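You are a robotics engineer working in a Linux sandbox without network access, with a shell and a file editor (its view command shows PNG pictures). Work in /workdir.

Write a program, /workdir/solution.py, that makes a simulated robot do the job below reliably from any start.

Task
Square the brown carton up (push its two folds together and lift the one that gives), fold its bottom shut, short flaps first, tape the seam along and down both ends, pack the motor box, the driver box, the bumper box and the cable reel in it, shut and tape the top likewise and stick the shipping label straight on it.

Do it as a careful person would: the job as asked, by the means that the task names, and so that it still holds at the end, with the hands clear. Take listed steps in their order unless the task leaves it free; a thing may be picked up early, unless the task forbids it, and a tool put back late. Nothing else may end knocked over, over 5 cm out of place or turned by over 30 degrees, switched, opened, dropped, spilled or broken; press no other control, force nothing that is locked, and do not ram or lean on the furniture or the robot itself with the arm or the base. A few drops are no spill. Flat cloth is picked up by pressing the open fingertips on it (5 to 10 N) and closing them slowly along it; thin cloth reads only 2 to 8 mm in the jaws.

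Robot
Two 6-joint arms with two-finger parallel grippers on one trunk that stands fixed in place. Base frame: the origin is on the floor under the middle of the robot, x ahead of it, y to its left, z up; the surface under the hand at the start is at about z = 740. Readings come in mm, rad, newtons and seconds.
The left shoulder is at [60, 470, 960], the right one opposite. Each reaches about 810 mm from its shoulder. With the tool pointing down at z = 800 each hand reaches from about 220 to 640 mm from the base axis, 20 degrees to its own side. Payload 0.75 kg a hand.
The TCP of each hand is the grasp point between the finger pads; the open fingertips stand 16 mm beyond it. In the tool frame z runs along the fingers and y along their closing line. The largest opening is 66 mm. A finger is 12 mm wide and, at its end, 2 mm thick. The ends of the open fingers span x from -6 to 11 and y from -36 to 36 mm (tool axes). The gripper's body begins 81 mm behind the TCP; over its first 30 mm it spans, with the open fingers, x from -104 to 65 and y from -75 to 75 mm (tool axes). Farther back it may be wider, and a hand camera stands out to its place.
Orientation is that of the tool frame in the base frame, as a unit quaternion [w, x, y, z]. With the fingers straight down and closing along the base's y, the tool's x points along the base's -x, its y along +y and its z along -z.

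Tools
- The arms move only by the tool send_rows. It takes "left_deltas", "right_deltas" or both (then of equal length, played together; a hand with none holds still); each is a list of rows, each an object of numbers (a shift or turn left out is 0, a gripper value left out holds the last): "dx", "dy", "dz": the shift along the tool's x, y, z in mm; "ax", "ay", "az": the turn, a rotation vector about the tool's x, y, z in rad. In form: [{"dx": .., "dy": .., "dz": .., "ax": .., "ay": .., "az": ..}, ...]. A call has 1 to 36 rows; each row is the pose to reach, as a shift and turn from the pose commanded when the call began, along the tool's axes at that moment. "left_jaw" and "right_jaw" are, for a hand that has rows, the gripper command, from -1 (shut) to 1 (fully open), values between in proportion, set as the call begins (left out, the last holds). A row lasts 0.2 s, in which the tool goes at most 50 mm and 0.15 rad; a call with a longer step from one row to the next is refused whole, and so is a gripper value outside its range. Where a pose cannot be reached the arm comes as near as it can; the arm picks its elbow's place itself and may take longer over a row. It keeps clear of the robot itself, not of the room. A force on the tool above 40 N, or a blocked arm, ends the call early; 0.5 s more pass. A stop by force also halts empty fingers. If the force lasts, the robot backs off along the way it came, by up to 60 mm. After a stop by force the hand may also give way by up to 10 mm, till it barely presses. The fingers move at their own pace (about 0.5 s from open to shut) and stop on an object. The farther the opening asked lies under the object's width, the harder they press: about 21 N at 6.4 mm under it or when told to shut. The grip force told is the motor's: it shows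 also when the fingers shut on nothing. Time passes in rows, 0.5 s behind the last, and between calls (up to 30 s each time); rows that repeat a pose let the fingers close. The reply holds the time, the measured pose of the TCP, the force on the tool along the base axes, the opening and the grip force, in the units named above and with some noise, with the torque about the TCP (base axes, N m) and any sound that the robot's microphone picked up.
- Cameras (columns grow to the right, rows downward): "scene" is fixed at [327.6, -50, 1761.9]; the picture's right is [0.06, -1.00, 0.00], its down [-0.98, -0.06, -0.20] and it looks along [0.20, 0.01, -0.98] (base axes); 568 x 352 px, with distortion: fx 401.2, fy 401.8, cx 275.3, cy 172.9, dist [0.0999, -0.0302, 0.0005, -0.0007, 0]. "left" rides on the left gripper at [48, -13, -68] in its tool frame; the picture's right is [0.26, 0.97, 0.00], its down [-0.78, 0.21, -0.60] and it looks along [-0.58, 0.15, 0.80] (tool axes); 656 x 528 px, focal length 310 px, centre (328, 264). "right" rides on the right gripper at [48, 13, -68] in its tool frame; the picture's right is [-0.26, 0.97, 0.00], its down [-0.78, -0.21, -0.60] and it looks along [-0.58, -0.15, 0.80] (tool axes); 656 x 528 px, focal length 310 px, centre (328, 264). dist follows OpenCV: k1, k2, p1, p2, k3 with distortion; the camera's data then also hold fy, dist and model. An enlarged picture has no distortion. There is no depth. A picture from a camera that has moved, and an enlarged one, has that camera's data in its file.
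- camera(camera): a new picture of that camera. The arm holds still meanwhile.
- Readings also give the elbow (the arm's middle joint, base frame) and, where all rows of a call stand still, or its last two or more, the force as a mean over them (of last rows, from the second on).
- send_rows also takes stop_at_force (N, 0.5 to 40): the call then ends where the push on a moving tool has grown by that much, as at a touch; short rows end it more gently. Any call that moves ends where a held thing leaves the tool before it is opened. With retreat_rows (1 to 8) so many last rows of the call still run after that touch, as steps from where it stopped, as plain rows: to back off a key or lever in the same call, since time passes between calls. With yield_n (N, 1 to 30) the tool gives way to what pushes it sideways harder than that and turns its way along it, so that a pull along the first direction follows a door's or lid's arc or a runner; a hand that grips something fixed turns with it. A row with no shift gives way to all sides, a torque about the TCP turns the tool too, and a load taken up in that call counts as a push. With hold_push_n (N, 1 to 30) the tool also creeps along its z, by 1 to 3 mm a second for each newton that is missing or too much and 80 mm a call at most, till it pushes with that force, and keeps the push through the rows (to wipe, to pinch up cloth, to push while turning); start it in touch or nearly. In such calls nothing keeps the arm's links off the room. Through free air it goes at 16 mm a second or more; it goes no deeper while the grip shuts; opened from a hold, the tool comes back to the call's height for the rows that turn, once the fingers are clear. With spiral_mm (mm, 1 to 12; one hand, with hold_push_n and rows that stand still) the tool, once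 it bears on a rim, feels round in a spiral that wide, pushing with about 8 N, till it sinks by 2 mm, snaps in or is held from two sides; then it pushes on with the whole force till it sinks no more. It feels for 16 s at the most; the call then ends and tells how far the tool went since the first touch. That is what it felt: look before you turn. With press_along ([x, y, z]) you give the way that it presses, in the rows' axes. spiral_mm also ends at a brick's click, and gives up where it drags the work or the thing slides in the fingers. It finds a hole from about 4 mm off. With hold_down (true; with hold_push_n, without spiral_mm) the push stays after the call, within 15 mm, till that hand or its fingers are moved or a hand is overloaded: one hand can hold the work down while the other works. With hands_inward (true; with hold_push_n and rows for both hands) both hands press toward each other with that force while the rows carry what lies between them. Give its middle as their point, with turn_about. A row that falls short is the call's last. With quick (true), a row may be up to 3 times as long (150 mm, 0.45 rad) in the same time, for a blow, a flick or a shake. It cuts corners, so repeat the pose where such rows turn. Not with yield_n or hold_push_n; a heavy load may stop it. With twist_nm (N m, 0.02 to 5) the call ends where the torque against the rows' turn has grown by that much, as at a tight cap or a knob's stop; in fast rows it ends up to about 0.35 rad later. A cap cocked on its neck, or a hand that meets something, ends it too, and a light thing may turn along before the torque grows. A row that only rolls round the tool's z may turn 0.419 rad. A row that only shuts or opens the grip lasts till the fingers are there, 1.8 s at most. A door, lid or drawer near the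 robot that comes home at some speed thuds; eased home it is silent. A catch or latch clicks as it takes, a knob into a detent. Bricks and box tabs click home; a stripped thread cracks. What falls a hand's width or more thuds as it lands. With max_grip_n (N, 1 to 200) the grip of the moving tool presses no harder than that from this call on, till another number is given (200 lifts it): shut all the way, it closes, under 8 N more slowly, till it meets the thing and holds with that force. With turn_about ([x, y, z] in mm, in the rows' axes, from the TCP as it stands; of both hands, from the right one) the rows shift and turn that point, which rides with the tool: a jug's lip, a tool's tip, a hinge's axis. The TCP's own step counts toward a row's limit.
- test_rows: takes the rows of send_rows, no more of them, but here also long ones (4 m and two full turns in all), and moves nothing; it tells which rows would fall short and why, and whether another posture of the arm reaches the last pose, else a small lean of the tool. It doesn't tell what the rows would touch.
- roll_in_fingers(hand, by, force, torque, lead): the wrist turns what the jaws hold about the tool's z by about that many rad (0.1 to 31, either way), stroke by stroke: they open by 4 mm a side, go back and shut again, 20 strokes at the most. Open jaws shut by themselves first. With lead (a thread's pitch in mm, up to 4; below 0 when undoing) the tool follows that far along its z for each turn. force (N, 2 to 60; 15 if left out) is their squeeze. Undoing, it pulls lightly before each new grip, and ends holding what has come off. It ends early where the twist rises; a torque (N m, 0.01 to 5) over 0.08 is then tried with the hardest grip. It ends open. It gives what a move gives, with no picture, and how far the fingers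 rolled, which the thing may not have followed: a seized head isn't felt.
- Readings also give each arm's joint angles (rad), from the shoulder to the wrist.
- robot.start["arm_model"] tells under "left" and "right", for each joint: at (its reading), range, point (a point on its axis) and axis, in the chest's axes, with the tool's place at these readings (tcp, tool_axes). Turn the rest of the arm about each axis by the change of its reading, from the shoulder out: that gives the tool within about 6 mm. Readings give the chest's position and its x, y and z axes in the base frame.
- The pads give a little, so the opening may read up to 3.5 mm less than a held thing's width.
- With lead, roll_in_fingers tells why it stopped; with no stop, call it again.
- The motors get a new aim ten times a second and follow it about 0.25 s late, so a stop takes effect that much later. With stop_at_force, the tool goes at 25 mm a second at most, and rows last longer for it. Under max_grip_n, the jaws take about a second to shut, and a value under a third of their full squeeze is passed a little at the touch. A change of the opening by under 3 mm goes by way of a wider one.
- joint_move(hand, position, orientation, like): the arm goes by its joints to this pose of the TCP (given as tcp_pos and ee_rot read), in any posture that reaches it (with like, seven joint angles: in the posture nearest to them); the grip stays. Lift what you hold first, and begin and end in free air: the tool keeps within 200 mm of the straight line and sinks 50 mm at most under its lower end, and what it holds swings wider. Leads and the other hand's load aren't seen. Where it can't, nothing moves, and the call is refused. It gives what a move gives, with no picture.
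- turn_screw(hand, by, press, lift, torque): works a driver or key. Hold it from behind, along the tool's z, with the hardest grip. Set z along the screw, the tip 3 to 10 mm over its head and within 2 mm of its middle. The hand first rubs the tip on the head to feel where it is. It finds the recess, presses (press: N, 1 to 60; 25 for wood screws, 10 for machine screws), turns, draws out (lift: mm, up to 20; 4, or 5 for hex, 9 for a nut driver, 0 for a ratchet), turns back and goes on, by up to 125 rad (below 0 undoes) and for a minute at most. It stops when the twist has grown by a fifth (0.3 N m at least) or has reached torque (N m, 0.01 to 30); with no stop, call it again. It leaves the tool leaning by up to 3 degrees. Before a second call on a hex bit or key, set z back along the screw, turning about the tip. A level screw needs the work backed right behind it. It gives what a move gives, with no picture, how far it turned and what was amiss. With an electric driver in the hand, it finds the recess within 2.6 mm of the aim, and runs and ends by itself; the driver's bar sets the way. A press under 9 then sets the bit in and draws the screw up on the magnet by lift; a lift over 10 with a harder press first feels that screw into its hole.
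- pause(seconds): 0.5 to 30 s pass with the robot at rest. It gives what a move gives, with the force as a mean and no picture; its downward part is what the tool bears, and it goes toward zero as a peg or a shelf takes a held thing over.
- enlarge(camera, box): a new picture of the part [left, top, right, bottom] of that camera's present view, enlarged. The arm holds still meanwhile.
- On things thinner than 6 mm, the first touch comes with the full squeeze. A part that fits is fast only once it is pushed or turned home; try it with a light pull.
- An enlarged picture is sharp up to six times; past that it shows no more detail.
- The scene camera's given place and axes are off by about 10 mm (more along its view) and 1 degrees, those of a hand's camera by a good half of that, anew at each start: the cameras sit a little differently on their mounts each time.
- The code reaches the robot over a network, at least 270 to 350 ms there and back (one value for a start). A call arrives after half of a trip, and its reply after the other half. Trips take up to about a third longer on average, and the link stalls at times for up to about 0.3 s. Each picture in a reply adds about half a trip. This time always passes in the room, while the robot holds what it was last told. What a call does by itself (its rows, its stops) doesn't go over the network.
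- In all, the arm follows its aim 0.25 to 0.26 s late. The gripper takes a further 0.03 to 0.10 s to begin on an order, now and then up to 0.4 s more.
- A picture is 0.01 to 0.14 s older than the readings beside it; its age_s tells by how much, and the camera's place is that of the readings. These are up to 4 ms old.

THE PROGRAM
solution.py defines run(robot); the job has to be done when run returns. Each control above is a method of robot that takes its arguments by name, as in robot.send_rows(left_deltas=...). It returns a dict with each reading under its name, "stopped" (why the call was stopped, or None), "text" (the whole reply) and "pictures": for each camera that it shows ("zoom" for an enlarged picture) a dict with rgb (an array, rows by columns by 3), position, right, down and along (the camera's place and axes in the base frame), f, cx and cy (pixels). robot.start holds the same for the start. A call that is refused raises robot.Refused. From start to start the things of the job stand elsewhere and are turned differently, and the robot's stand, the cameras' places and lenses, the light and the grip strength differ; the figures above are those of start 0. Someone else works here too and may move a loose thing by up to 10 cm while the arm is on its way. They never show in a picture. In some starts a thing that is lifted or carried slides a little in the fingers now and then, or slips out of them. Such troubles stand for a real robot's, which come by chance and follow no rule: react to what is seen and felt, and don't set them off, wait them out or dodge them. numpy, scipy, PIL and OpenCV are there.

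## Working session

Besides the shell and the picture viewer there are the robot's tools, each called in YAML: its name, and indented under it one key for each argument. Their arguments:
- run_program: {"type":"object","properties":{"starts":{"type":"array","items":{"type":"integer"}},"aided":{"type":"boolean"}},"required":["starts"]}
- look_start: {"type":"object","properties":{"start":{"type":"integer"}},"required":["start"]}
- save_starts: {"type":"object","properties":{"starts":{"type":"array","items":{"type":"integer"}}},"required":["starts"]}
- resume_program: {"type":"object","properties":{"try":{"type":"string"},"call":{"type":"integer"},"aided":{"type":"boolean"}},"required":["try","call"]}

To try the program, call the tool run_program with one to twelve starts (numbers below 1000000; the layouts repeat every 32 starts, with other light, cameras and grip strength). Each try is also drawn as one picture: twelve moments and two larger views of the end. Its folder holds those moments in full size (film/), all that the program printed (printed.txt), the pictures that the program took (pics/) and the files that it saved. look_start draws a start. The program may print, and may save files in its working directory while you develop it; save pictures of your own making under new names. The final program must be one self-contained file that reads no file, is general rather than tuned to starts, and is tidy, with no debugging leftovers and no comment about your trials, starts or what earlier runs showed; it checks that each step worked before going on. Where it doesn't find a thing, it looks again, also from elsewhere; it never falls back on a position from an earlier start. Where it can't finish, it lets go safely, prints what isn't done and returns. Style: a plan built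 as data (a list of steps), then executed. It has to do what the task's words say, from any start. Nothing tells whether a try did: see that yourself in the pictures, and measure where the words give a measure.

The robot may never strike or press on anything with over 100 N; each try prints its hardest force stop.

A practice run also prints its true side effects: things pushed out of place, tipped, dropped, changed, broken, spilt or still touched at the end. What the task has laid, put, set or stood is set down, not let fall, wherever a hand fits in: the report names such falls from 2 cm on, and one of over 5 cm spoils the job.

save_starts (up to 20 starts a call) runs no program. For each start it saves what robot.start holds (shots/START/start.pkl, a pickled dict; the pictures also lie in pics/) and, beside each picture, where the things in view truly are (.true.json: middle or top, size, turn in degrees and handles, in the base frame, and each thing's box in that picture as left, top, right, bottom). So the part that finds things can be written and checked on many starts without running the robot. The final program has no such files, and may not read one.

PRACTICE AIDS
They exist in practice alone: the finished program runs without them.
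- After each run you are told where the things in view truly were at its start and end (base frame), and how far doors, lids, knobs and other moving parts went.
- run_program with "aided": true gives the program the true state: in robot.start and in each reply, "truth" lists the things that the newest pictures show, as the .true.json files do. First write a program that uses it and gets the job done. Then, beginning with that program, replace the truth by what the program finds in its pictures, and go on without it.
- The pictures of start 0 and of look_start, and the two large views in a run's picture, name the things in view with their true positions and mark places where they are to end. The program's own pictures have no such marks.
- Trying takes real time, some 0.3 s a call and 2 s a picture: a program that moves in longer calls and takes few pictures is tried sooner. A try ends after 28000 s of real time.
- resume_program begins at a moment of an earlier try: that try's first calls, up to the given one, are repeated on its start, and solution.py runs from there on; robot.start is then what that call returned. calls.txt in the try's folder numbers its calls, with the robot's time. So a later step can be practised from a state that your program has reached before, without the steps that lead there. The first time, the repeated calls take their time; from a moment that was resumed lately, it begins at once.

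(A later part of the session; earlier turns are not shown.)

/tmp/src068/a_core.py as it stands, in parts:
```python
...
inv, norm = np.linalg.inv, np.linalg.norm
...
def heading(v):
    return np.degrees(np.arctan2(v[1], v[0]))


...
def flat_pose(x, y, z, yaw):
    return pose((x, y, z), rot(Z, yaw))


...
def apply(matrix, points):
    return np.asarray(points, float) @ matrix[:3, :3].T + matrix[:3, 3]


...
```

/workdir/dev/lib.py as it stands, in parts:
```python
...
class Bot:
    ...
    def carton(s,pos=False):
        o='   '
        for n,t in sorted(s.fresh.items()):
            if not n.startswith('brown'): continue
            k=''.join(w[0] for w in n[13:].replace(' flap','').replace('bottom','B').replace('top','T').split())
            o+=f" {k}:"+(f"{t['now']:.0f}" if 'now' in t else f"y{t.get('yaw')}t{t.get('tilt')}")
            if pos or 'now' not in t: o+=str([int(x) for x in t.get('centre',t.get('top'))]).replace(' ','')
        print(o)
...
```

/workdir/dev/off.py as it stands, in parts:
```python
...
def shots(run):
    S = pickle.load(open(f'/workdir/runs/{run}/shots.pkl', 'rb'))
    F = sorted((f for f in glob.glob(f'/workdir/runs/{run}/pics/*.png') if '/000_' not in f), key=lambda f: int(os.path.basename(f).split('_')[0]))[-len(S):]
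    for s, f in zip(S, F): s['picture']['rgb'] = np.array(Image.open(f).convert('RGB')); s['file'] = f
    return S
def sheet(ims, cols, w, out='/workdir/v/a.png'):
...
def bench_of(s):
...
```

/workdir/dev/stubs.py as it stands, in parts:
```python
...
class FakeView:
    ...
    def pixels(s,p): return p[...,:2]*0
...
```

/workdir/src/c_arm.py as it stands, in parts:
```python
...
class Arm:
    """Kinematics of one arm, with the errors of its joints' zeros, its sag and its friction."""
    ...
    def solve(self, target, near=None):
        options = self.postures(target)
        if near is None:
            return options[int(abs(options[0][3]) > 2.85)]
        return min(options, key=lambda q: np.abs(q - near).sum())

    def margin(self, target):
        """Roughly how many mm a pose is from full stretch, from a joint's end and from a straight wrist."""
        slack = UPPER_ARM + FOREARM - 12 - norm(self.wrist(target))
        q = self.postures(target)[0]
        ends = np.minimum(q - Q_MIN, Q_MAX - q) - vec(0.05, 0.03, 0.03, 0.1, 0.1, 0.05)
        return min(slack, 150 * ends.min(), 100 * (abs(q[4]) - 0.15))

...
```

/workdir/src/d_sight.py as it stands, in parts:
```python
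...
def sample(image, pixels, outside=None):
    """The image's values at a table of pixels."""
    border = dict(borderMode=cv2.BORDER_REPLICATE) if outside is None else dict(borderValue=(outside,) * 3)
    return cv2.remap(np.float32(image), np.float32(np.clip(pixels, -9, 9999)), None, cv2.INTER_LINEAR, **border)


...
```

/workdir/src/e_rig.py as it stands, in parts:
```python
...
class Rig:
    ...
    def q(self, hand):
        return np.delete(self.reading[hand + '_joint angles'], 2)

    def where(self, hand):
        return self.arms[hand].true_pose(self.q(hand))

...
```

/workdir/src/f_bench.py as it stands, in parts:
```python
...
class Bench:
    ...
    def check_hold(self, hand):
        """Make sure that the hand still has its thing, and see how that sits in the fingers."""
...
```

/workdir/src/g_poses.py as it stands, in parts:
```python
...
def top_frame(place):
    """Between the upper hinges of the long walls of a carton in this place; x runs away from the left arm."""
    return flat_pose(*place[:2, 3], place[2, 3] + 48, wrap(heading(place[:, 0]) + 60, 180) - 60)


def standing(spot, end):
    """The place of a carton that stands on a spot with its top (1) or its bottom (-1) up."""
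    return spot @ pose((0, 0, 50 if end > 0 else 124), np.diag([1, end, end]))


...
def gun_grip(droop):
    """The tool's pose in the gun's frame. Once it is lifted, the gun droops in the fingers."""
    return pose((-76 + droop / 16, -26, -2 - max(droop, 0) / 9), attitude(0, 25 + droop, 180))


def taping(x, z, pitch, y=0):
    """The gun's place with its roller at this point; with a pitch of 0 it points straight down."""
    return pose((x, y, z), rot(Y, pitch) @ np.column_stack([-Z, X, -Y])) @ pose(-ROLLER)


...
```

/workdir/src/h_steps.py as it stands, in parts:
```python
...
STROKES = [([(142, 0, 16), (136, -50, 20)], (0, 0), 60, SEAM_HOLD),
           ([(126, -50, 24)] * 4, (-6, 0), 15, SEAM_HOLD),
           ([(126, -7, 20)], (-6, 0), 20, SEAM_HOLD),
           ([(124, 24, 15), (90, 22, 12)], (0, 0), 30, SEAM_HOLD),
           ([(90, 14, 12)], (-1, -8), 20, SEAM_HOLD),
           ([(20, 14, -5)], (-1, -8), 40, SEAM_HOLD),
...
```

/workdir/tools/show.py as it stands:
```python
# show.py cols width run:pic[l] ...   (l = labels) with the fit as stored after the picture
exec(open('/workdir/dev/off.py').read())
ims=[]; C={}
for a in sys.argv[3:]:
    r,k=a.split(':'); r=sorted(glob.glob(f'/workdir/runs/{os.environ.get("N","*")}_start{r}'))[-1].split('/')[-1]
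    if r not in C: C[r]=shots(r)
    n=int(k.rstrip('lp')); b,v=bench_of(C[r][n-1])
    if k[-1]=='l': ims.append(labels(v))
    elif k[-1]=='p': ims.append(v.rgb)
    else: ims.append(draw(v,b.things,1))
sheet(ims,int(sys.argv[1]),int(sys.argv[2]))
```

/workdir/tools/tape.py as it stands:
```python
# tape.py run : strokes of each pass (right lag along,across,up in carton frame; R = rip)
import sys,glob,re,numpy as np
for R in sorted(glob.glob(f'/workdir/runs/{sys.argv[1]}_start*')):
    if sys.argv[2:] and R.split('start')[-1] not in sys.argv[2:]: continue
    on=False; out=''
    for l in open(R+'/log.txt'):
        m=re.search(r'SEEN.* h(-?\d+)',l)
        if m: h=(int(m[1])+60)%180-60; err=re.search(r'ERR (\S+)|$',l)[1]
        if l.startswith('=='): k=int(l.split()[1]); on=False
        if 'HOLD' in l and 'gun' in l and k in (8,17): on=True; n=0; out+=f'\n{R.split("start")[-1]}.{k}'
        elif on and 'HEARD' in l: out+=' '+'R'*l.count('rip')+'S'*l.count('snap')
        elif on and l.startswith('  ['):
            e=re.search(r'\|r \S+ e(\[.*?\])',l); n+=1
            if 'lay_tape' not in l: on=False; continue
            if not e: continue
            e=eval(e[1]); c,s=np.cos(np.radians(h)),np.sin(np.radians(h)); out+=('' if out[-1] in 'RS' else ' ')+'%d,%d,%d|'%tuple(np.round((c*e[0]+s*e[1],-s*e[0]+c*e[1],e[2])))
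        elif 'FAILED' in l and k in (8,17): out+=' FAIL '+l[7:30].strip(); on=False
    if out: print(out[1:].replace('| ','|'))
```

View /workdir/v/a.png

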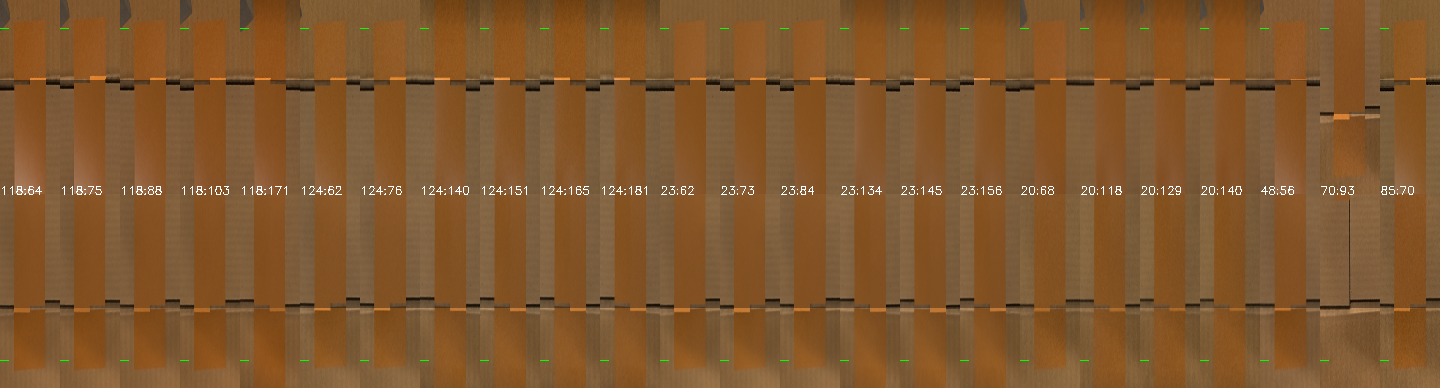

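```bash
cd /workdir; for s in 70 85; do echo "--- $s"; awk '/^== 8/{on=1} on' runs/074_start$s/log.txt | grep "^==\|HOLD\|gun\|FAIL\|STOP\|thud" | grep -v PIC | cut -c1-130 | head -${H:-48}; done; python3 tools/tape.py 074 70 85 48 | cut -c1-260
```

```text
--- 70
== 8 tape the bottom call 193 t=492
   SEEN scene 0.95 tape gun [390,-643,769] ERR [-6.4,-1.4,0.0] yaw 0 tilt 0
  [197 t=503] take_gun:1619 |r [307,-673,846] e[0.3,1.0,-1.2] F[0,-1,2] w66
   SEEN right 0.79 tape gun [390,-643,769] ERR [-6.4,-1.2,0.0] yaw -0 tilt 0
  [199 t=506] take_gun:1622 |r [313,-672,767] e[-0.8,0.4,-0.4] F[0,0,2] w66
  [200 t=511] take_gun:1623 |r [313,-671,765] e[-0.4,1.3,-1.9] F[-1,0,2] w22
  [201 t=516] take_gun:1627 |r [397,-671,901] e[-0.7,-2.6,-1.3] F[-6,3,-4] w22
  [202 t=518] take_gun:1628 |r [398,-671,901] e[-0.3,-2.8,-1.6] F[-6,3,-4] w22
  [203 t=520] take_gun:1630 |r [399,-671,933] e[1.1,-2.6,0.4] F[0,-1,-7] w22
   HOLD [-14.3,-0.7,8.4] 3.0deg tape gun [459,-641,869] ERR [-12.9,-1.8,-11.0] yaw 0 tilt 44
   HOLD [3.9,-0.1,2.7] 1.3deg tape gun [584,-310,1045] ERR [0.8,11.7,-8.9] yaw 0 tilt 91
  [231 t=601] put_gun_back:1688 |r [399,-670,957] e[1.5,-1.2,-0.4] F[-6,4,-5] w22
  [232 t=603] put_gun_back:1689 |r [398,-668,918] e[-0.5,-0.0,-4.0] F[0,0,-2] w22
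  [233 t=609] put_gun_back:1691 |r [315,-672,766] e[0.7,1.0,-0.6] F[2,0,6] w22
  [234 t=611] put_gun_back:1693 |r [314,-672,765] e[-0.1,0.4,-1.6] F[1,-1,0] w66
  [235 t=613] put_gun_back:1694 |r [308,-675,847] e[1.5,-2.0,0.4] F[0,1,-4] w66
FAILED the tape has gaps
== 8 tape the bottom call 243 t=642
   SEEN scene 0.96 tape gun [396,-640,769] ERR [-6.8,-1.7,0.0] yaw 1 tilt 0
  [247 t=652] take_gun:1619 |r [315,-671,846] e[1.1,0.5,-1.0] F[2,0,2] w66
   SEEN right 0.84 tape gun [396,-639,769] ERR [-6.9,-0.9,0.0] yaw 1 tilt 0
  [249 t=655] take_gun:1622 |r [319,-670,766] e[-1.6,-0.1,-1.4] F[-1,1,2] w66
  [250 t=660] take_gun:1623 |r [320,-669,765] e[-0.3,1.0,-2.3] F[-1,0,2] w22
  [251 t=665] take_gun:1627 |r [404,-665,900] e[-0.7,-0.8,-2.1] F[-5,3,-5] w22
  [252 t=666] take_gun:1628 |r [404,-665,900] e[-0.4,-0.4,-2.4] F[-6,3,-4] w22
  [253 t=668] take_gun:1630 |r [404,-665,933] e[-0.2,-0.2,0.6] F[0,-1,-8] w22
   HOLD [0.0,0.0,0.0] 0.0deg tape gun [464,-634,872] ERR [-12.1,-1.1,-8.6] yaw 1 tilt 44
FAILED the tape gun sits askew
  [258 t=676] put_gun_back:1688 |r [397,-669,954] e[-1.4,-0.4,-3.0] F[1,0,-2] w22
  [259 t=677] put_gun_back:1689 |r [397,-670,920] e[-0.9,-1.1,-2.7] F[1,0,-2] w22
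  [260 t=684] put_gun_back:1691 |r [315,-671,766] e[0.9,1.6,-1.1] F[1,0,0] w22
  [261 t=685] put_gun_back:1693 |r [313,-672,765] e[-0.6,1.2,-1.7] F[0,0,0] w66
  [262 t=687] put_gun_back:1694 |r [308,-673,846] e[0.9,-0.3,-0.4] F[0,0,-3] w66
== 8 tape the bottom call 263 t=694
   SEEN scene 0.96 tape gun [391,-639,769] ERR [-6.6,-1.3,0.0] yaw 1 tilt 0
  [267 t=704] take_gun:1619 |r [310,-670,846] e[0.7,1.6,-0.6] F[0,1,3] w66
   SEEN right 0.80 tape gun [392,-639,769] ERR [-6.1,-0.7,0.0] yaw 1 tilt 0
  [269 t=707] take_gun:1622 |r [315,-668,765] e[-1.6,1.7,-1.7] F[-1,1,2] w66
  [270 t=711] take_gun:1623 |r [316,-668,765] e[-0.3,2.0,-1.9] F[0,0,3] w22
  [271 t=716] take_gun:1627 |r [401,-665,901] e[0.3,-1.1,-1.9] F[-6,2,-4] w22
  [272 t=718] take_gun:1628 |r [401,-665,900] e[0.3,-1.1,-2.2] F[-5,3,-6] w22
  [273 t=720] take_gun:1630 |r [403,-665,933] e[2.3,-0.3,0.4] F[0,0,-9] w22
   HOLD [0.0,0.0,0.0] 0.0deg tape gun [461,-633,872] ERR [-12.8,-1.8,-8.6] yaw 0 tilt 44
FAILED the tape gun sits askew
  [278 t=727] put_gun_back:1688 |r [397,-671,954] e[-1.3,-2.3,-3.0] F[1,0,-2] w22
  [279 t=729] put_gun_back:1689 |r [396,-670,920] e[-1.7,-1.6,-2.7] F[-1,1,-1] w22
  [280 t=735] put_gun_back:1691 |r [315,-671,766] e[1.2,1.3,-0.7] F[2,0,5] w22
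  [281 t=737] put_gun_back:1693 |r [314,-671,766] e[-0.1,1.8,-1.4] F[0,0,2] w66
--- 85
== 8 tape the bottom call 170 t=402
   SEEN scene 0.93 tape gun [559,-498,769] ERR [-0.6,-0.2,0.0] yaw 1 tilt 0
  [174 t=413] take_gun:1619 |r [478,-577,837] e[-0.1,0.7,-2.5] F[2,-1,1] w66
   SEEN right 0.84 tape gun [559,-496,769] ERR [-0.1,2.1,0.0] yaw 0 tilt 0
  [176 t=416] take_gun:1622 |r [509,-558,768] e[1.4,-0.8,0.7] F[-5,2,2] w66
  [177 t=422] take_gun:1623 |r [511,-558,767] e[2.7,-0.6,0.0] F[-3,0,4] w22
  [178 t=426] take_gun:1627 |r [537,-539,852] e[-1.2,-0.1,-2.9] F[1,-1,-9] w22
  [179 t=427] take_gun:1628 |r [538,-540,853] e[-0.3,-0.4,-1.3] F[0,-1,-10] w22
  [180 t=429] take_gun:1630 |r [538,-541,884] e[0.5,-1.5,-0.2] F[0,0,-8] w22
   HOLD [-2.9,-0.9,-0.6] 1.0deg tape gun [587,-479,855] ERR [0.1,1.7,-1.7] yaw 1 tilt 27
   HOLD [0.2,0.0,-0.2] 0.1deg tape gun [587,-303,1048] ERR [0.1,1.3,2.0] yaw 1 tilt 90
  [207 t=504] put_gun_back:1688 |r [540,-540,909] e[1.9,-0.5,-0.2] F[-8,2,-4] w22
  [208 t=505] put_gun_back:1689 |r [537,-539,873] e[-0.5,0.6,-1.6] F[1,-1,0] w22
  [209 t=510] put_gun_back:1691 |r [508,-557,767] e[0.4,0.3,-0.0] F[1,0,4] w22
  [210 t=511] put_gun_back:1693 |r [508,-558,766] e[0.4,-0.3,-0.9] F[1,-1,2] w66
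  [211 t=513] put_gun_back:1694 |r [480,-575,840] e[0.8,0.4,0.7] F[5,-2,-3] w66
FAILED the tape has gaps
== 8 tape the bottom call 220 t=540
   SEEN scene 0.92 tape gun [560,-495,769] ERR [-0.9,-0.3,0.0] yaw 0 tilt 0
  [224 t=550] take_gun:1619 |r [479,-575,837] e[-1.2,-0.3,-2.4] F[0,-1,2] w66
   SEEN right 0.82 tape gun [561,-493,769] ERR [-0.2,1.7,0.0] yaw 0 tilt 0
  [226 t=552] take_gun:1622 |r [511,-555,768] e[1.6,-0.6,0.9] F[-6,2,3] w66
  [227 t=558] take_gun:1623 |r [513,-555,767] e[3.4,-0.6,0.5] F[-4,2,1] w22
  [228 t=562] take_gun:1627 |r [538,-538,851] e[-1.5,-0.9,-3.8] F[-1,-1,-8] w22
  [229 t=563] take_gun:1628 |r [539,-538,852] e[-1.1,-1.2,-2.4] F[1,-1,-8] w22
  [230 t=565] take_gun:1630 |r [541,-538,885] e[1.0,-1.7,0.7] F[0,0,-9] w22
   HOLD [-2.5,-0.9,-0.6] 1.0deg tape gun [590,-476,856] ERR [1.3,2.2,-0.8] yaw 1 tilt 27
   HOLD [0.2,0.0,-0.2] 0.1deg tape gun [589,-301,1048] ERR [0.4,1.4,1.9] yaw 1 tilt 90
   STOPPED 256 lay_tape:1679 stopped in row 36 (right hand): the held thing left the tool; the commanded pose is now the measured 
FAILED a move was stopped: stopped in row 36 (right hand): the held thing left the tool; the commanded pose is now the measured on
== 8 tape the bottom call 263 t=653
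   SEEN scene 0.17 tape gun [590,-607,769] ERR [0.8,-3.1,-17.0] yaw -28 tilt 90
  [267 t=657] take_gun:1618 |l [250,580,1079] e[-0.6,0.4,-0.9] F[2,1,1] w45 |r [249,-580,1080] e[-2.0,0.0,0.2] F[3,-1,2] w25
   SEEN scene 0.13 tape gun [587,-607,769] ERR [68.1,22.2,-17.0] yaw -11 tilt 90
   SEEN right 0.18 tape gun [584,-576,769] ERR [0.5,14.5,-17.0] yaw -7 tilt 90
   SEEN left -0.20 tape gun [663,100,769] ERR [147.6,719.1,-17.0] yaw -26 tilt 90
   SEEN right -0.35 tape gun [509,-557,769] ERR [-69.2,26.8,-17.0] yaw 6 tilt 90
   SEEN right 0.10 tape gun [469,-646,769] ERR [-48.6,-18.8,-17.0] yaw -14 tilt 90
FAILED the tape gun is nowhere to be seen
== 8 tape the bottom call 286 t=696
   SEEN scene 0.10 tape gun [580,-601,769] ERR [61.1,29.0,-17.0] yaw -10 tilt 90
  [296 t=714] take_gun:1618 |l [249,581,1079] e[-1.6,0.8,-0.8] F[2,0,0] w66 |r [249,-579,1081] e[-1.7,0.5,0.6] F[4,-1,2] w50
   SEEN scene 0.09 tape gun [585,-603,769] ERR [66.8,24.5,-17.0] yaw -14 tilt 90
   SEEN right 0.20 tape gun [595,-593,769] ERR [8.7,2.2,-17.0] yaw -14 tilt 90
   SEEN left -0.14 tape gun [663,116,769] ERR [148.9,730.2,-17.0] yaw -34 tilt 90
   SEEN right -0.35 tape gun [509,-557,769] ERR [-69.2,26.8,-17.0] yaw 6 tilt 90
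   SEEN right 0.19 tape gun [595,-603,769] ERR [7.9,-6.0,-17.0] yaw -17 tilt 90
FAILED the tape gun is nowhere to be seen
48.8 -1,0,0|
48.8 2,0,-1|0,-2,-14|RR-7,-8,2|1,1,-2|R-4,1,1|RR0,-2,0|R7,-1,-1|RR5,-1,-2|1,0,-2|R2,-4,3|R3,-5,-2|R3,-4,-1|-1,1,-3|S1,0,3|2,-1,-2|FAIL the tape has gaps
48.8 0,2,-2|
48.8 1,0,-1|-1,-5,-23|RR-8,-12,-1|1,-3,13|R0,0,3|RRR4,21,-5|18,26,-2|FAIL the roller has left its FAIL it found no way there; FAIL it found no way there; FAIL it found no way there;
70.8 3,0,1|
70.8 0,1,-6|-5,-1,-1|-9,1,-2|1,0,-2|R-3,1,2|RR-1,-2,1|8,-1,1|9,-1,1|S0,0,-1|10,0,0|10,-2,-1|10,-2,0|1,0,0|-1,0,3|-2,0,-3|FAIL the tape has gaps
70.8 FAIL the tape gun sits askew
70.8 FAIL the tape gun sits askew
70.8 2,2,-1|
70.8 1,0,-3|-3,0,-8|R-10,-3,11|2,0,-2|RS-1,0,3|RR2,0,2|R10,-2,2|RR12,1,1|R0,1,-1|R9,0,1|R9,-1,-2|8,-1,-2|-1,0,-2|S0,1,5|1,-2,0|FAIL the tape has gaps
85.8 0,1,-1|
85.8 -1,1,5|-1,-2,-3|RR-2,-4,2|1,0,0|R-2,1,1|RR0,-1,0|R8,-1,-1|RR9,-2,-1|0,-1,-2|R1,-3,1|R1,-4,-1|R1,-3,-1|2,0,-2|S0,0,2|0,-1,-2|FAIL the tape has gaps
85.8 0,1,-2|
85.8 -1,1,-1|0,-2,-3|RR-3,-6,-2|2,0,-1|R-3,0,1|RR-1,-1,0|R8,-1,-1|RR10,-1,-1|R0,0,0|R1,-2,1|R2,-3,-1|R4,-4,-2|2,-1,0|S0,0,1|0,0,0|FAIL a move was stopped: sto FAIL the tape gun is nowhere FAIL the tape gun is nowhere FAIL the tape gun is nowhere
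```

```bash
cd /workdir; sed -n '200,203p' runs/074_start48/calls.txt | cut -c1-200; python3 - <<'E'
exec(open('/workdir/dev/off.py').read())
np.set_printoptions(precision=2)
for st in (48,85):
  S=shots(f'074_start{st}')
  for k,s in enumerate(S):
    if s['by'].startswith('check_hold') and s['camera']=='right' and s['n']>100:
        b,v=bench_of(s); a=b.arms['right']; top=top_frame(b.carton.place); print(st,s['n'],top[:2,3],heading(top[:,0]),b.rig.q('right'),a.q_error,b.rig.reading['right_gripper_force'])
        if b.rig.where('right')[2,3]>1000 and s['n']<200:
            for w,*_ in STROKES[::2]: print('    ',w[-1],a.solve(top@taping(*w[-1],5)@a.grip))
E
grep -h "HOLD" runs/074_start*/log.txt | grep -v gun | awk '{print $2}' | tr -d '[]' | awk -F, '{d=sqrt($1*$1+$3*$3); printf "%.0f ", d}'; echo; for s in 70 85; do grep "HOLD" runs/074_start$s/log.txt | grep -v gun | cut -c1-100; done
```

```text
200 507.9 s send_rows
201 509.5 s send_rows
202 509.9 s enlarge
203 510.6 s camera
48 140 [ 454.34 -115.47] -35.08213794359423 [-0.15  0.25  1.78 -0.03  0.83  2.96] [-0.03 -0.   -0.    0.07  0.03  0.02] 30.2
48 148 [ 453.42 -114.02] -35.58736748855131 [ 0.18  0.47  0.83  0.53  1.42 -0.72] [-0.03 -0.   -0.    0.07  0.03  0.02] 30.5
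     (136, -50, 20) [ 0.21  0.89  0.46  0.63  1.43 -0.62]
     (126, -7, 20) [ 0.22  0.87  0.36  0.62  1.52 -0.53]
     (90, 14, 12) [ 0.34  0.58  0.76  0.49  1.31 -0.58]
     (-40, 14, -14) [ 0.93  0.16  1.37 -0.26  0.89 -0.1 ]
     (-134, -9, -62) [ 1.63  0.6   1.25 -1.31  1.35  0.53]
     (-126, -24, -62) [ 1.62  0.6   1.3  -1.32  1.32  0.58]
     (-134, -48, -62) [ 1.63  0.65  1.3  -1.33  1.31  0.63]
48 195 [ 454.96 -112.52] -35.22146027466516 [-0.16  0.25  1.78 -0.03  0.83  2.96] [-0.03 -0.   -0.    0.07  0.03  0.02] 30.5
48 203 [ 458.43 -108.72] -36.25534575415225 [ 0.18  0.48  0.83  0.52  1.41 -0.72] [-0.03 -0.   -0.    0.07  0.03  0.02] 30.4
85 181 [ 454.77 -117.  ] -37.856189623496284 [-0.27  0.37  1.74  0.42  0.78  2.  ] [-0.01 -0.   -0.    0.02  0.01  0.05] 32.5
85 188 [ 453.83 -117.51] -37.496693793296 [ 0.14  0.42  0.91  0.56  1.41 -0.74] [-0.01 -0.   -0.    0.02  0.01  0.05] 32.1
     (136, -50, 20) [ 0.17  0.83  0.59  0.67  1.41 -0.68]
     (126, -7, 20) [ 0.18  0.87  0.36  0.66  1.54 -0.55]
     (90, 14, 12) [ 0.3   0.55  0.81  0.53  1.32 -0.61]
     (-40, 14, -14) [ 0.9   0.16  1.36 -0.23  0.93 -0.1 ]
     (-134, -9, -62) [ 1.58  0.63  1.2  -1.24  1.4   0.48]
     (-126, -24, -62) [ 1.57  0.63  1.25 -1.25  1.37  0.53]
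     (-134, -48, -62) [ 1.58  0.67  1.25 -1.26  1.36  0.58]
85 231 [ 455.65 -116.  ] -37.425110363510036 [-0.26  0.37  1.73  0.42  0.77  2.01] [-0.01 -0.   -0.    0.02  0.01  0.05] 32.7
85 238 [ 459.04 -112.86] -38.73454654029536 [ 0.14  0.44  0.88  0.56  1.42 -0.74] [-0.01 -0.   -0.    0.02  0.01  0.05] 32.8
2 2 1 3 4 4 2 5 4 2 8 4 6 1 2 0 3 2 1 1 2 1 0 1 3 2 4 3 2 0 1 1 2 5 2 1 3 2 2 2 4 1 2 1 2 1 6 4 0 3 1 3 4 3 0 0 5 3 1 3 1 3 
   HOLD [-5.4,-0.1,2.1] 1.2deg driver box [306,238,796] ERR [-5.5,-1.5,-1.6] yaw 0 tilt 0
   HOLD [-4.3,0.1,0.3] 1.1deg motor box [404,238,807] ERR [-6.3,-2.1,-0.8] yaw -0 tilt 1
   HOLD [-0.3,0.2,0.3] 0.7deg cable reel [500,239,807] ERR [-6.2,-3.7,1.0] yaw 27 tilt 0
   HOLD [-3.3,0.9,-0.4] 0.7deg bumper box [299,104,806] ERR [-6.0,-0.2,1.4] yaw 1 tilt 0
   HOLD [-0.4,-0.1,1.0] 0.9deg bumper box [585,204,808] ERR [-7.1,-3.2,-0.4] yaw -0 tilt 0
   HOLD [-2.8,-0.3,-0.7] 0.2deg motor box [483,342,809] ERR [3.3,-0.1,0.1] yaw -0 tilt 0
   HOLD [-3.4,-0.2,-2.1] 1.0deg cable reel [483,222,811] ERR [2.4,-0.2,0.1] yaw -5 tilt 0
   HOLD [-2.2,0.7,-2.2] 1.2deg bumper box [337,126,807] ERR [1.8,0.5,-4.6] yaw 0 tilt 1
   HOLD [0.2,-0.5,0.4] 1.2deg bumper box [558,303,802] ERR [3.2,-0.3,-0.6] yaw -0 tilt 1
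```

```bash
cd /workdir; grep -E "^  \[(149|15[0-4]|20[4-9]|21[0-7]) " runs/074_start48/log.txt | sed 's/|l.*|r/|r/' | cut -c1-110; python3 tools/tape.py 074 13 3 20 23 96 124 118 150 | grep -v '^\S* \S*|$' | cut -c1-75
```

```text
  [149 t=365] lay_tape:1673 |r [651,-238,1022] e[1.1,-1.2,-1.2] F[16,4,-2] w22
  [150 t=367] lay_tape:1673 |r [649,-239,1002] e[-1.3,-1.5,-13.6] F[12,-2,-2] w22
  [151 t=370] lay_tape:1673 |r [633,-231,1068] e[-10.2,-2.0,1.9] F[12,-2,-3] w22
  [152 t=374] lay_tape:1673 |r [598,-192,1105] e[1.5,0.5,-1.9] F[15,5,1] w22
  [153 t=376] lay_tape:1673 |r [592,-192,1099] e[-2.4,3.4,0.7] F[10,3,8] w22
  [154 t=380] lay_tape:1673 |r [491,-126,1113] e[-1.2,-1.4,0.4] F[6,3,6] w22
  [204 t=515] lay_tape:1673 |r [656,-230,1019] e[0.8,-0.6,-0.8] F[-6,-2,-4] w22
  [205 t=517] lay_tape:1673 |r [653,-233,990] e[-3.3,-3.4,-23.0] F[16,-2,-4] w22
  [206 t=520] lay_tape:1673 |r [637,-225,1062] e[-13.4,-5.2,-1.4] F[7,-3,-7] w22
  [207 t=524] lay_tape:1673 |r [603,-185,1117] e[-0.9,-2.8,13.2] F[8,2,2] w22
  [208 t=526] lay_tape:1673 |r [603,-184,1099] e[-0.4,0.1,3.2] F[7,2,6] w22
  [209 t=530] lay_tape:1673 |r [521,-95,1104] e[15.6,14.3,-5.4] F[1,2,-3] w22
  [210 t=533] lay_tape:1670 |l [469,-35,950] e[0.4,-1.1,0.4] F[-8,6,-1] w20
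  [211 t=535] lay_tape:1671 |l [469,-35,931] e[0.3,-0.9,6.4] F[5,-4,17] w20
  [212 t=538] lay_tape:1673 |r [464,-47,1108] e[29.8,10.7,-1.9] F[4,2,-5] w22
  [213 t=540] withdraw:1843 |l [468,-36,932] e[-0.3,-1.5,7.2] F[2,-1,19] w45
  [214 t=541] withdraw:1844 |r [437,-43,1164] e[13.7,22.6,14.4] F[1,2,-6] w22
  [215 t=547] withdraw:1850 |l [251,580,1079] e[0.6,-0.4,-1.1] F[3,1,2] w45
  [217 t=558] put_gun_back:1688 |r [559,-563,1093] e[0.0,0.0,0.0] F[-1,1,-4] w22
118.8 0,1,1|-2,-3,-8|R-9,-8,-1|RR1,1,2|R-3,3,1|RR0,-1,0|RR8,-1,2|R10,-1,1|R
118.8 0,1,0|-1,-3,-11|RR-6,-10,-11|2,2,-3|RS-4,1,1|RR-1,-1,1|R10,-1,2|RR11,
118.8 1,2,0|-2,-1,-4|R-1,1,-9|1,2,1|RS-3,1,0|RR0,1,0|R9,-2,1|RR9,0,1|1,1,0|
118.17 -1,0,-3|R-4,-1,-2|RRS-7,0,-2|1,-1,-2|R-1,-1,1|RR0,-1,0|R10,-1,1|RR10
124.8 0,0,-5|-3,-2,-4|RR-4,-1,-1|1,-1,-2|R-1,0,2|RR1,-1,1|R10,-2,1|RR8,0,1|
124.17 0,0,-4|R-4,-1,-2|RRS-5,-2,-1|1,0,-1|R-2,0,1|RR1,-1,0|R10,-2,2|RR11,0
124.17 -1,-1,-4|R-2,-2,-1|RRS-4,-1,-3|2,0,-2|R-2,1,0|RR1,0,2|R10,0,1|RR11,1
124.17 0,0,-3|R-3,-1,-2|RRS-4,-3,-2|1,0,-2|R-1,0,1|RR1,0,0|R10,-1,1|RR8,0,0
150.8 0,1,1|-3,-1,-3|RR-6,-2,4|2,1,2|R-3,1,2|RR0,-1,1|R9,-2,1|RR10,-1,1|R0,
150.8 -1,2,0|1,-1,-6|RR-3,-7,11|R2,1,2|R-4,1,4|RR0,-2,3|R10,-2,5|RR12,0,3|R
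150.8 0,1,-3|-3,-1,-1|RR-3,-3,7|2,1,-2|R-1,0,0|RR0,-1,0|R9,-2,0|RR11,0,1|R1
150.17 -2,0,-5|R-3,-2,-2|RRS-4,-1,-2|1,0,-2|R-2,1,1|RR1,0,1|R9,-1,0|RR10,1,
150.17 -2,-1,-4|R-2,-1,-1|RRS-2,-3,-2|1,0,-1|R-4,0,0|RR2,-2,0|R11,0,0|RR9,1
20.17 0,-1,-6|R-6,0,-1|RRS-6,-1,-2|0,-1,-1|R-2,0,2|RR1,-2,1|R9,0,1|RR9,1,0|
20.17 -3,0,-3|R-5,-3,-2|RRRS-9,-1,2|1,0,-2|R-1,1,2|RR0,-1,2|R9,0,2|RR9,2,0|
23.8 0,1,-2|-3,1,-12|RR-6,-5,0|1,0,-1|R-2,1,3|RR2,-2,3|R9,-1,4|RR9,0,2|-1,-
23.8 2,1,2|-3,-4,-9|RR-8,-12,-3|1,1,-1|R-3,1,0|RR0,-1,1|RR6,-2,1|R10,0,0|R-
23.17 -1,-2,-5|R-3,-2,-2|RRS-5,-2,0|-1,1,-2|R-4,0,1|RR1,-1,0|R8,0,0|RR9,1,1
23.17 0,-1,-5|R-4,0,-2|RRS-6,-2,0|1,0,-3|R-2,0,1|RR0,-1,1|R9,-1,1|RR10,1,-1
23.17 -2,0,-3|R-3,0,-2|RRS-4,-2,-1|0,-2,-2|R-2,-1,1|RR0,0,1|R8,0,1|RR8,1,0|
```

```bash
cd /workdir; python3 - <<'E'
exec(open('/workdir/dev/off.py').read())
np.set_printoptions(precision=2)
for st,h,n0 in ((48,'right',203),(96,'left',470)):
  S=pickle.load(open(f'runs/074_start{st}/shots.pkl','rb'))
  for k,s in enumerate(S):
    if s['n']>=n0 and s['n']<n0+45: print(st,k+1,s['n'],s['by'],s['reading'][h+'_joint angles'],pickle.loads(s['state'])['arms'][h]['q_goal'])
E
grep -E "^  \[(21[6-9]|22[0-6]) " runs/074_start48/log.txt | sed 's/|l.*|r/|r/' | cut -c1-110; sed -n '204,226p' runs/074_start48/calls.txt | tr '\n' ';'; ls runs/074_start48/film | head -20 | tr '\n' ' '
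```

```text
48 67 203 check_hold:966 [0.183, 0.476, 0.0, 0.831, 0.52, 1.414, -0.719] [ 0.18  0.47  0.83  0.52  1.42 -0.71]
48 68 225 find_folded:1548 [-0.164, 0.958, 0.0, 0.065, -0.037, 2.079, 2.951] [-0.16  0.96  0.07 -0.04  2.08  2.95]
48 69 226 find_square:1452 [-0.164, 0.958, 0.0, 0.065, -0.037, 2.079, 2.951] [-0.16  0.96  0.07 -0.04  2.08  2.95]
48 70 244 find_folded:1548 [-0.147, 1.04, 0.0, 0.059, -0.012, 2.073, 2.827] [-0.15  1.04  0.06 -0.01  2.07  2.83]
48 71 245 find_square:1452 [-0.147, 1.04, 0.0, 0.059, -0.012, 2.073, 2.827] [-0.15  1.04  0.06 -0.01  2.07  2.83]
96 157 470 check_tape:1709 [1.37, 0.414, 0.0, 1.812, -1.37, 0.744, -0.565] [ 1.37  0.42  1.81 -1.36  0.75 -0.56]
96 158 472 take_label:1767 [-0.497, -0.476, 0.0, 1.963, -0.072, 1.658, -0.532] [-0.5  -0.47  1.96 -0.07  1.66 -0.54]
  [217 t=558] put_gun_back:1688 |r [559,-563,1093] e[0.0,0.0,0.0] F[-1,1,-4] w22
  [218 t=560] withdraw:1843 |l [250,580,1078] e[-0.3,0.5,-1.7] F[0,2,0] w66
  [219 t=561] withdraw:1844 |r [559,-563,1091] e[0.3,0.5,-46.5] F[0,0,-3] w22
  [220 t=562] withdraw:1850 |l [252,580,1046] e[1.2,0.4,-33.6] F[3,2,3] w66
  [222 t=565] put_gun_back:1688 |r [564,-564,1081] e[56.5,-14.9,145.1] F[-4,1,-7] w22
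  [224 t=570] put_gun_back:1689 |r [593,-570,1042] e[0.0,0.0,0.0] F[-4,1,-10] w22
204 514.6 s send_rows;205 516.7 s send_rows;206 520.2 s send_rows;207 524.0 s send_rows;208 525.5 s send_rows;209 529.6 s send_rows;210 532.9 s send_rows;211 534.8 s send_rows;212 538.0 s send_rows;213 539.7 s send_rows;214 541.3 s send_rows;215 547.0 s send_rows;216 555.7 s send_rows;217 557.9 s send_rows;218 559.6 s send_rows;219 560.6 s send_rows;220 562.3 s send_rows;221 563.5 s joint_move;222 564.9 s send_rows;223 567.9 s joint_move;224 569.9 s send_rows;225 570.3 s enlarge;226 571.6 s enlarge;00_0s.png 01_21s.png 02_55s.png 03_87s.png 04_120s.png 05_150s.png 06_220s.png 07_280s.png 08_354s.png 09_444s.png 10_590s.png 11_691s.png 
```

```bash
cd /workdir; python3 - <<'E'
exec(open('/workdir/dev/off.py').read())
for R in sorted(glob.glob('runs/074_*')):
    M=pickle.load(open(R+'/marks.pkl','rb')); o=R[14:].ljust(4)
    for k in (5,7,8,9,15,17,18):
        if k not in M: continue
        d=pickle.loads(M[k]); sp=d['bench']['spots']['shut']; t=inv(sp)@top_frame(d['things']['brown carton'][0]); o+=f' {k}:{t[0,3]:.0f},{t[1,3]:.0f},{heading(t[:,0]):.0f}'.ljust(14)
    print(o)
a=Arm('right',(0,0,0)); top=top_frame(standing(flat_pose(444,-110,740,-43),-1))
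for p in [(140,45,10,-70),(142,0,16),(136,-50,20),(126,-50,24),(126,-7,20),(124,24,15),(126,-50,14),(126,-7,12),(142,0,8),(124,24,10),(-134,-48,-62),(-134,-9,-62),(-134,16,-48),(-175,-40,-25),(-175,50,-15)]: print(p,round(a.margin(top@taping(*p)@gun_grip(27))),end='; ')
E
N=074 python3 tools/show.py 2 560 70:$(grep "PIC.*right check_hold" runs/074_start70/log.txt | tail -6 | head -1 | awk '{print $2}') 70:$(grep "PIC.*right take_gun\|PIC.*right confirm" runs/074_start70/log.txt | tail -1 | awk '{print $2}')
```

```text
118  5:2,1,-0      7:1,4,1       8:2,9,6       9:3,8,-1      15:-3,6,-0    17:8,5,2     
124  5:0,2,-0      7:-2,1,1      8:-1,5,7      9:-1,12,6     15:-10,1,-1   17:-1,-4,1    18:3,4,-2    
13   5:2,0,0       7:6,-0,2      8:9,2,8       9:2,0,1       15:-6,-1,-1   17:1,-7,-1    18:1,-7,-1   
150  5:7,-3,0      7:14,2,1      8:13,3,6      9:7,10,-1     15:-2,-1,-0   17:1,-8,0    
20   5:4,-1,-1     7:12,1,0      8:12,1,4      9:11,1,3      15:-4,0,-1    17:-4,-4,-2   18:11,-3,-4  
23   5:4,0,-0      7:7,1,3       8:10,3,7      9:9,16,5      15:-8,-1,-1   17:-5,-7,-0  
3    5:1,-1,0      7:3,1,1       8:5,2,5       9:5,5,5       15:-6,0,-1    17:-1,-4,-1   18:-1,-4,-1  
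48   5:2,1,-0      7:3,5,1       8:7,7,7      
70   5:2,0,0       7:9,1,2       8:10,5,6     
85   5:1,-1,-1     7:9,1,0       8:13,2,6     
96   5:2,2,-1      7:-2,4,1      8:0,9,5       9:1,10,5      15:-4,1,-1    17:5,-0,0     18:5,-0,0    
(140, 45, 10, -70) 55; (142, 0, 16) 20; (136, -50, 20) 36; (126, -50, 24) 34; (126, -7, 20) 24; (124, 24, 15) 19; (126, -50, 14) 54; (126, -7, 12) 39; (142, 0, 8) 35; (124, 24, 10) 27; (-134, -48, -62) 29; (-134, -9, -62) 21; (-134, 16, -48) 28; (-175, -40, -25) 62; (-175, 50, -15) 31; 
```

View /workdir/v/a.png

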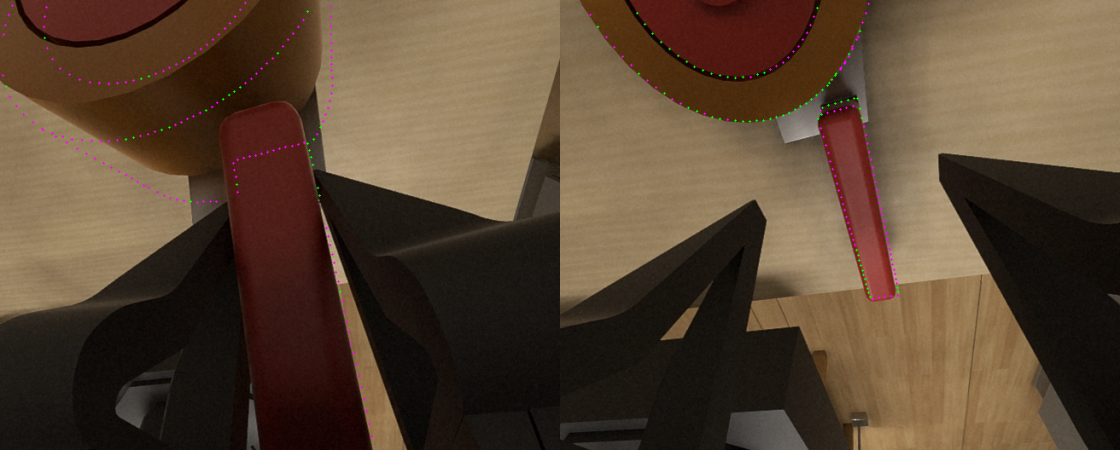

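```bash
cd /workdir; cat > tools/holds.py <<'E'
# holds.py RUN starts : re-run check_hold on the gun pictures
exec(open('/workdir/dev/off.py').read())
for st in sys.argv[2:]:
    S=shots(f'{sys.argv[1]}_start{st}'); base=0
    for k,s in enumerate(S):
        if s['by'].startswith('confirm') and s['camera']=='right' and s['n']>100:
            b,v=bench_of(s); t=v.truth.get('red tape gun')
            if t: base=apply(b.gun.place,(-36.5,-9.5,0))-t['centre']
        if not (s['by'].startswith('check_hold') and s['camera']=='right'): continue
        b,v=bench_of(s); a=b.arms['right']
        if a.thing is not b.gun: continue
        b.rig.view=lambda h:v; sup=b.check_hold('right'); g=b.rig.where('right')@inv(a.grip); t=v.truth['red tape gun']
        d=inv(gun_grip(27))@a.grip
        print(st,k+1,f's{sup:.2f}',a.grip[:3,3]-gun_grip(27)[:3,3],np.degrees(Rotation.from_matrix(d[:3,:3]).as_rotvec()),'true c in G',apply(inv(g),t['centre']+base)-(-36.5,-9.5,0),'h',apply(inv(g),t['handles'][0]+base))
E
python3 tools/holds.py 074 70 13
```

```text
70 69 s0.53 [-14.3  -0.7   8.4] [-0.2 -3.   0.5] true c in G [-2.9  0.1 12.5] h [-133.5  -26.6   13. ]
70 72 s0.55 [-10.4  -0.7  11.1] [-0.3 -4.3  0.4] true c in G [ 0.8  0.4 14.9] h [-129.   -26.6   17.6]
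70 79 s0.46 [0. 0. 0.] [ 0.  0. -0.] true c in G [9.  0.3 7.2] h [-120.7  -26.5    2.3]
70 84 s0.47 [0. 0. 0.] [ 0.  0. -0.] true c in G [9.6 1.2 6.5] h [-120.3  -26.     1.8]
70 89 s0.55 [-13.   -0.7   5.5] [-0.3 -0.3  0.3] true c in G [-3.4 -0.6  9.7] h [-133.3  -26.     6.7]
70 92 s0.85 [-11.7  -0.7  -1.7] [-0.3 -1.3  0.4] true c in G [ 0.5 -1.5  1. ] h [-129.6  -27.3    1.4]
13 55 s0.76 [-1.9 -0.5 -0.1] [ 0.  -0.5  0.6] true c in G [-0.7 -0.3  0.1] h [-130.6  -26.3    0.1]
13 58 s0.71 [-1.5 -1.3 -0.3] [ 0.5 -0.5  0.2] true c in G [ 0.7 -0.8 -0.1] h [-129.   -28.5    0.9]
13 105 s0.69 [-0.9 -1.3  0.3] [ 0.4 -0.4  0.3] true c in G [-1.  -0.   0.8] h [-130.2  -27.7    0.8]
13 108 s0.74 [-1.1 -0.7  0.2] [ 0.1 -0.3  0.5] true c in G [-0.1 -0.4  0.2] h [-130.1  -26.8    1.2]
```

```bash
cd /workdir; grep -H "held thing" runs/0[5-7]*/log.txt | grep -v "fold_short_flap" | sed 's/runs.//; s/.log.txt: *STOPPED//; s/: the held.*//' | cut -c1-90; grep -H "thud" runs/0[5-7]*/log.txt | cut -c1-80 | head; grep -H "slipped" runs/0[5-7]*/log.txt | cut -c1-100 | head; for r in 066 067 068 074; do for R in runs/${r}_*; do echo -n "${R##*start}:$(grep -c HOLD $R/log.txt) "; done; echo; done
```

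```text
058_start7 37 set_aside:1248 stopped in row 7 (left hand)
059_start10 181 xtape:1767 stopped in row 7 (left hand)
067_start38 237 lay_tape:1586 stopped in row 12 (left hand)
067_start38 243 lay_tape:1589 stopped in row 1 (left hand)
067_start38 311 put_gun_back:1622 stopped in row 26 (right hand)
067_start53 202 lay_tape:1589 stopped in row 9 (left hand)
068_start70 256 take_gun:1570 stopped in row 13 (right hand)
068_start70/log.txt:FAILED a move was stopped: stopped in row 13 (right hand)
068_start85 350 take_gun:1570 stopped in row 17 (right hand)
068_start85/log.txt:FAILED a move was stopped: stopped in row 17 (right hand)
074_start85 256 lay_tape:1679 stopped in row 36 (right hand)
074_start85/log.txt:FAILED a move was stopped: stopped in row 36 (right hand)
runs/066_start34/log.txt:   HEARD 43 thud
runs/066_start50/log.txt:   HEARD 43 thud
runs/067_start38/log.txt:   HEARD 311 thud
runs/058_start7/log.txt:FAILED the motor box has slipped out of the fingers
33:1 34:2 35:8 37:3 40:1 45:3 49:2 50:1 
36:6 38:6 43:10 53:5 65:8 66:3 69:3 72:1 81:2 82:4 
39:10 41:12 44:11 46:15 47:10 48:4 51:9 70:9 85:10 96:0 
118:16 124:19 13:10 150:18 20:15 23:19 3:10 48:5 70:11 85:8 96:11 
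```

```bash
cd /workdir; n=$(grep "PIC.*right overlook" runs/074_start85/log.txt | head -1 | awk '{print $2}'); N=074 python3 tools/show.py 2 480 85:${n}p 85:$((n-1))p; python3 - <<E
import pickle
S=pickle.load(open('/workdir/runs/074_start85/shots.pkl','rb'))
print([t for t in S[$n-1]['truth'] if 'gun' in t['name']])
E
```

```text
[{'name': 'red tape gun', 'centre': [552.0, -611.0, 786.0], 'size': [307.0, 125.0, 58.0], 'yaw': 25.0, 'tilt': 90, 'foot_top_z': [706.0, 865.0], 'handles': [[469.0, -649.0, 758.0]]}]
```

View /workdir/v/a.png

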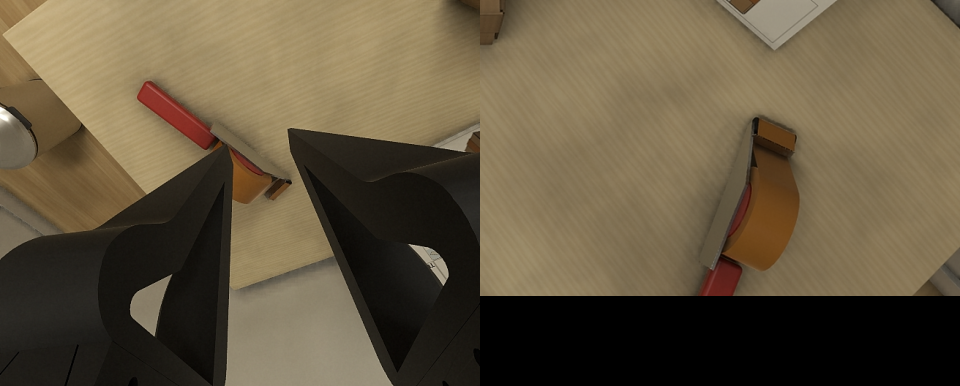

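```bash
cd /workdir
grep -B4 -A9 "FAILED the fingers" runs/074_start70/log.txt | grep -v "PIC\|withdraw" | cut -c1-120; for s in 118 3 96; do grep -B3 "FAILED.*where it should" runs/074_start$s/log.txt | grep SEEN | cut -c1-100;done; grep -A16 "^== 20" runs/074_start3/log.txt | grep SEEN | head -5 | cut -c1-120;  n=$(grep -A16 "^== 20" runs/074_start3/log.txt | grep PIC | head -2 | tail -1 | awk '{print $2}'); N=074 python3 tools/show.py 3 400 3:${n}p 3:${n}l 3:$((n+3))p
```

```text
   SEEN left 0.76 driver box [375,120,751] ERR [-8.2,-3.3,0.0] yaw 1 tilt 0
  [35 t=82] pick:1286 |l [380,118,774] e[2.8,-4.6,11.6] F[-6,8,11] w65
  [36 t=85] pick:1287 |l [378,119,765] e[0.3,-3.8,2.0] F[-2,6,3] w0
FAILED the fingers have missed the driver box
== 1 clear the way call 41 t=97
   SEEN scene 0.93 driver box [405,57,751] ERR [-8.0,-2.7,0.0] yaw -0 tilt 0
  [43 t=105] pick:1284 |l [406,59,823] e[-1.2,-0.7,-1.2] F[0,-1,2] w66
   SEEN left -0.22 driver box [374,341,751] ERR [42.7,75.6,0.0] yaw 3 tilt 0
   SEEN left 0.45 driver box [342,275,751] ERR [11.1,10.1,0.0] yaw 0 tilt 0
   SEEN left -0.31 motor box [332,83,759] ERR [-17.6,-81.8,0.0] yaw 7 tilt 0
   SEEN left 0.89 motor box [349,165,759] ERR [-0.8,0.2,0.0] yaw 0 tilt 0
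   SEEN left -0.02 motor box [612,311,759] ERR [1.7,56.8,0.0] yaw -5 tilt 0
   SEEN left 0.42 motor box [610,241,759] ERR [0.3,-13.4,0.0] yaw 0 tilt 0
   SEEN scene 0.75 brown carton [441,-112,790] h-45 [87,90,89,90,88,90,89,90,88]
   SEEN scene 0.52 shipping label [451,-178,840] ERR [23.7,-47.7,0.5] yaw -1 tilt 0
   SEEN scene -0.30 shipping label [560,-417,840] ERR [132.6,-286.6,0.5] yaw 8 tilt 0
   SEEN right 0.24 shipping label [653,-315,840] ERR [225.8,-184.9,0.5] yaw 37 tilt 0
   SEEN scene 0.74 brown carton [441,-112,790] h-45 [87,90,89,90,88,90,89,90,88]
```

View /workdir/v/a.png

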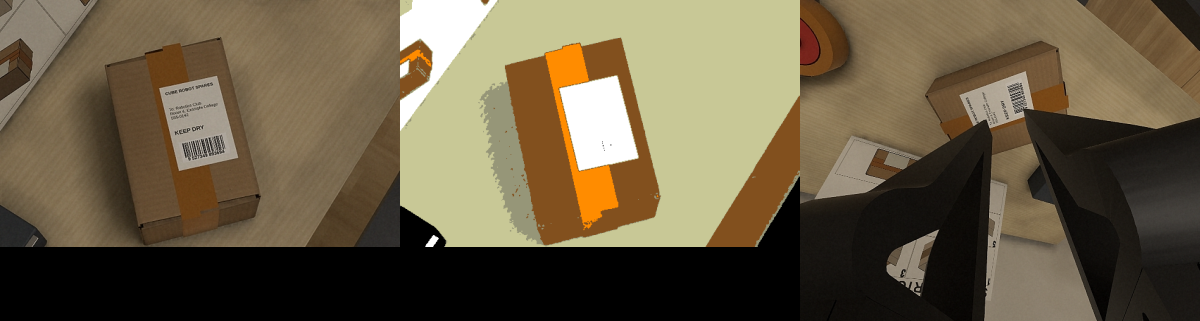

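```bash
cd /workdir; python3 - <<'E'
exec(open('/workdir/dev/off.py').read())
S=shots('074_start13'); ims=[]
s=[s for s in S if s['by'].startswith('take_gun') and s['camera']=='scene'][0]
s2=[s for s in S if s['by'].startswith('survey') and s['camera']=='right'][-1]
S2=shots('074_start150'); s3=[s for s in S2 if s['by'].startswith('glimpse') and pickle.loads(s['state'])['arms']['right']['thing']=='tape gun'][0]
for q,z in ((s,-26),(s2,-26),(s3,-29)):
    b,v=bench_of(q); x,y=np.meshgrid(np.arange(-100,130,.5),np.arange(70,-90,-.5)); im=np.uint8(np.clip(sample(v.rgb,v.pixels(apply(b.gun.place,np.dstack([x,y,0*x+z]))),0)*1.4,0,255))
    im[20::40,::4]=255; im[::4,::40]=255; im[140]=im[:,200]=(0,255,0); ims.append(im)
sheet(ims,3,460)
E
```

```text
(no output)
```

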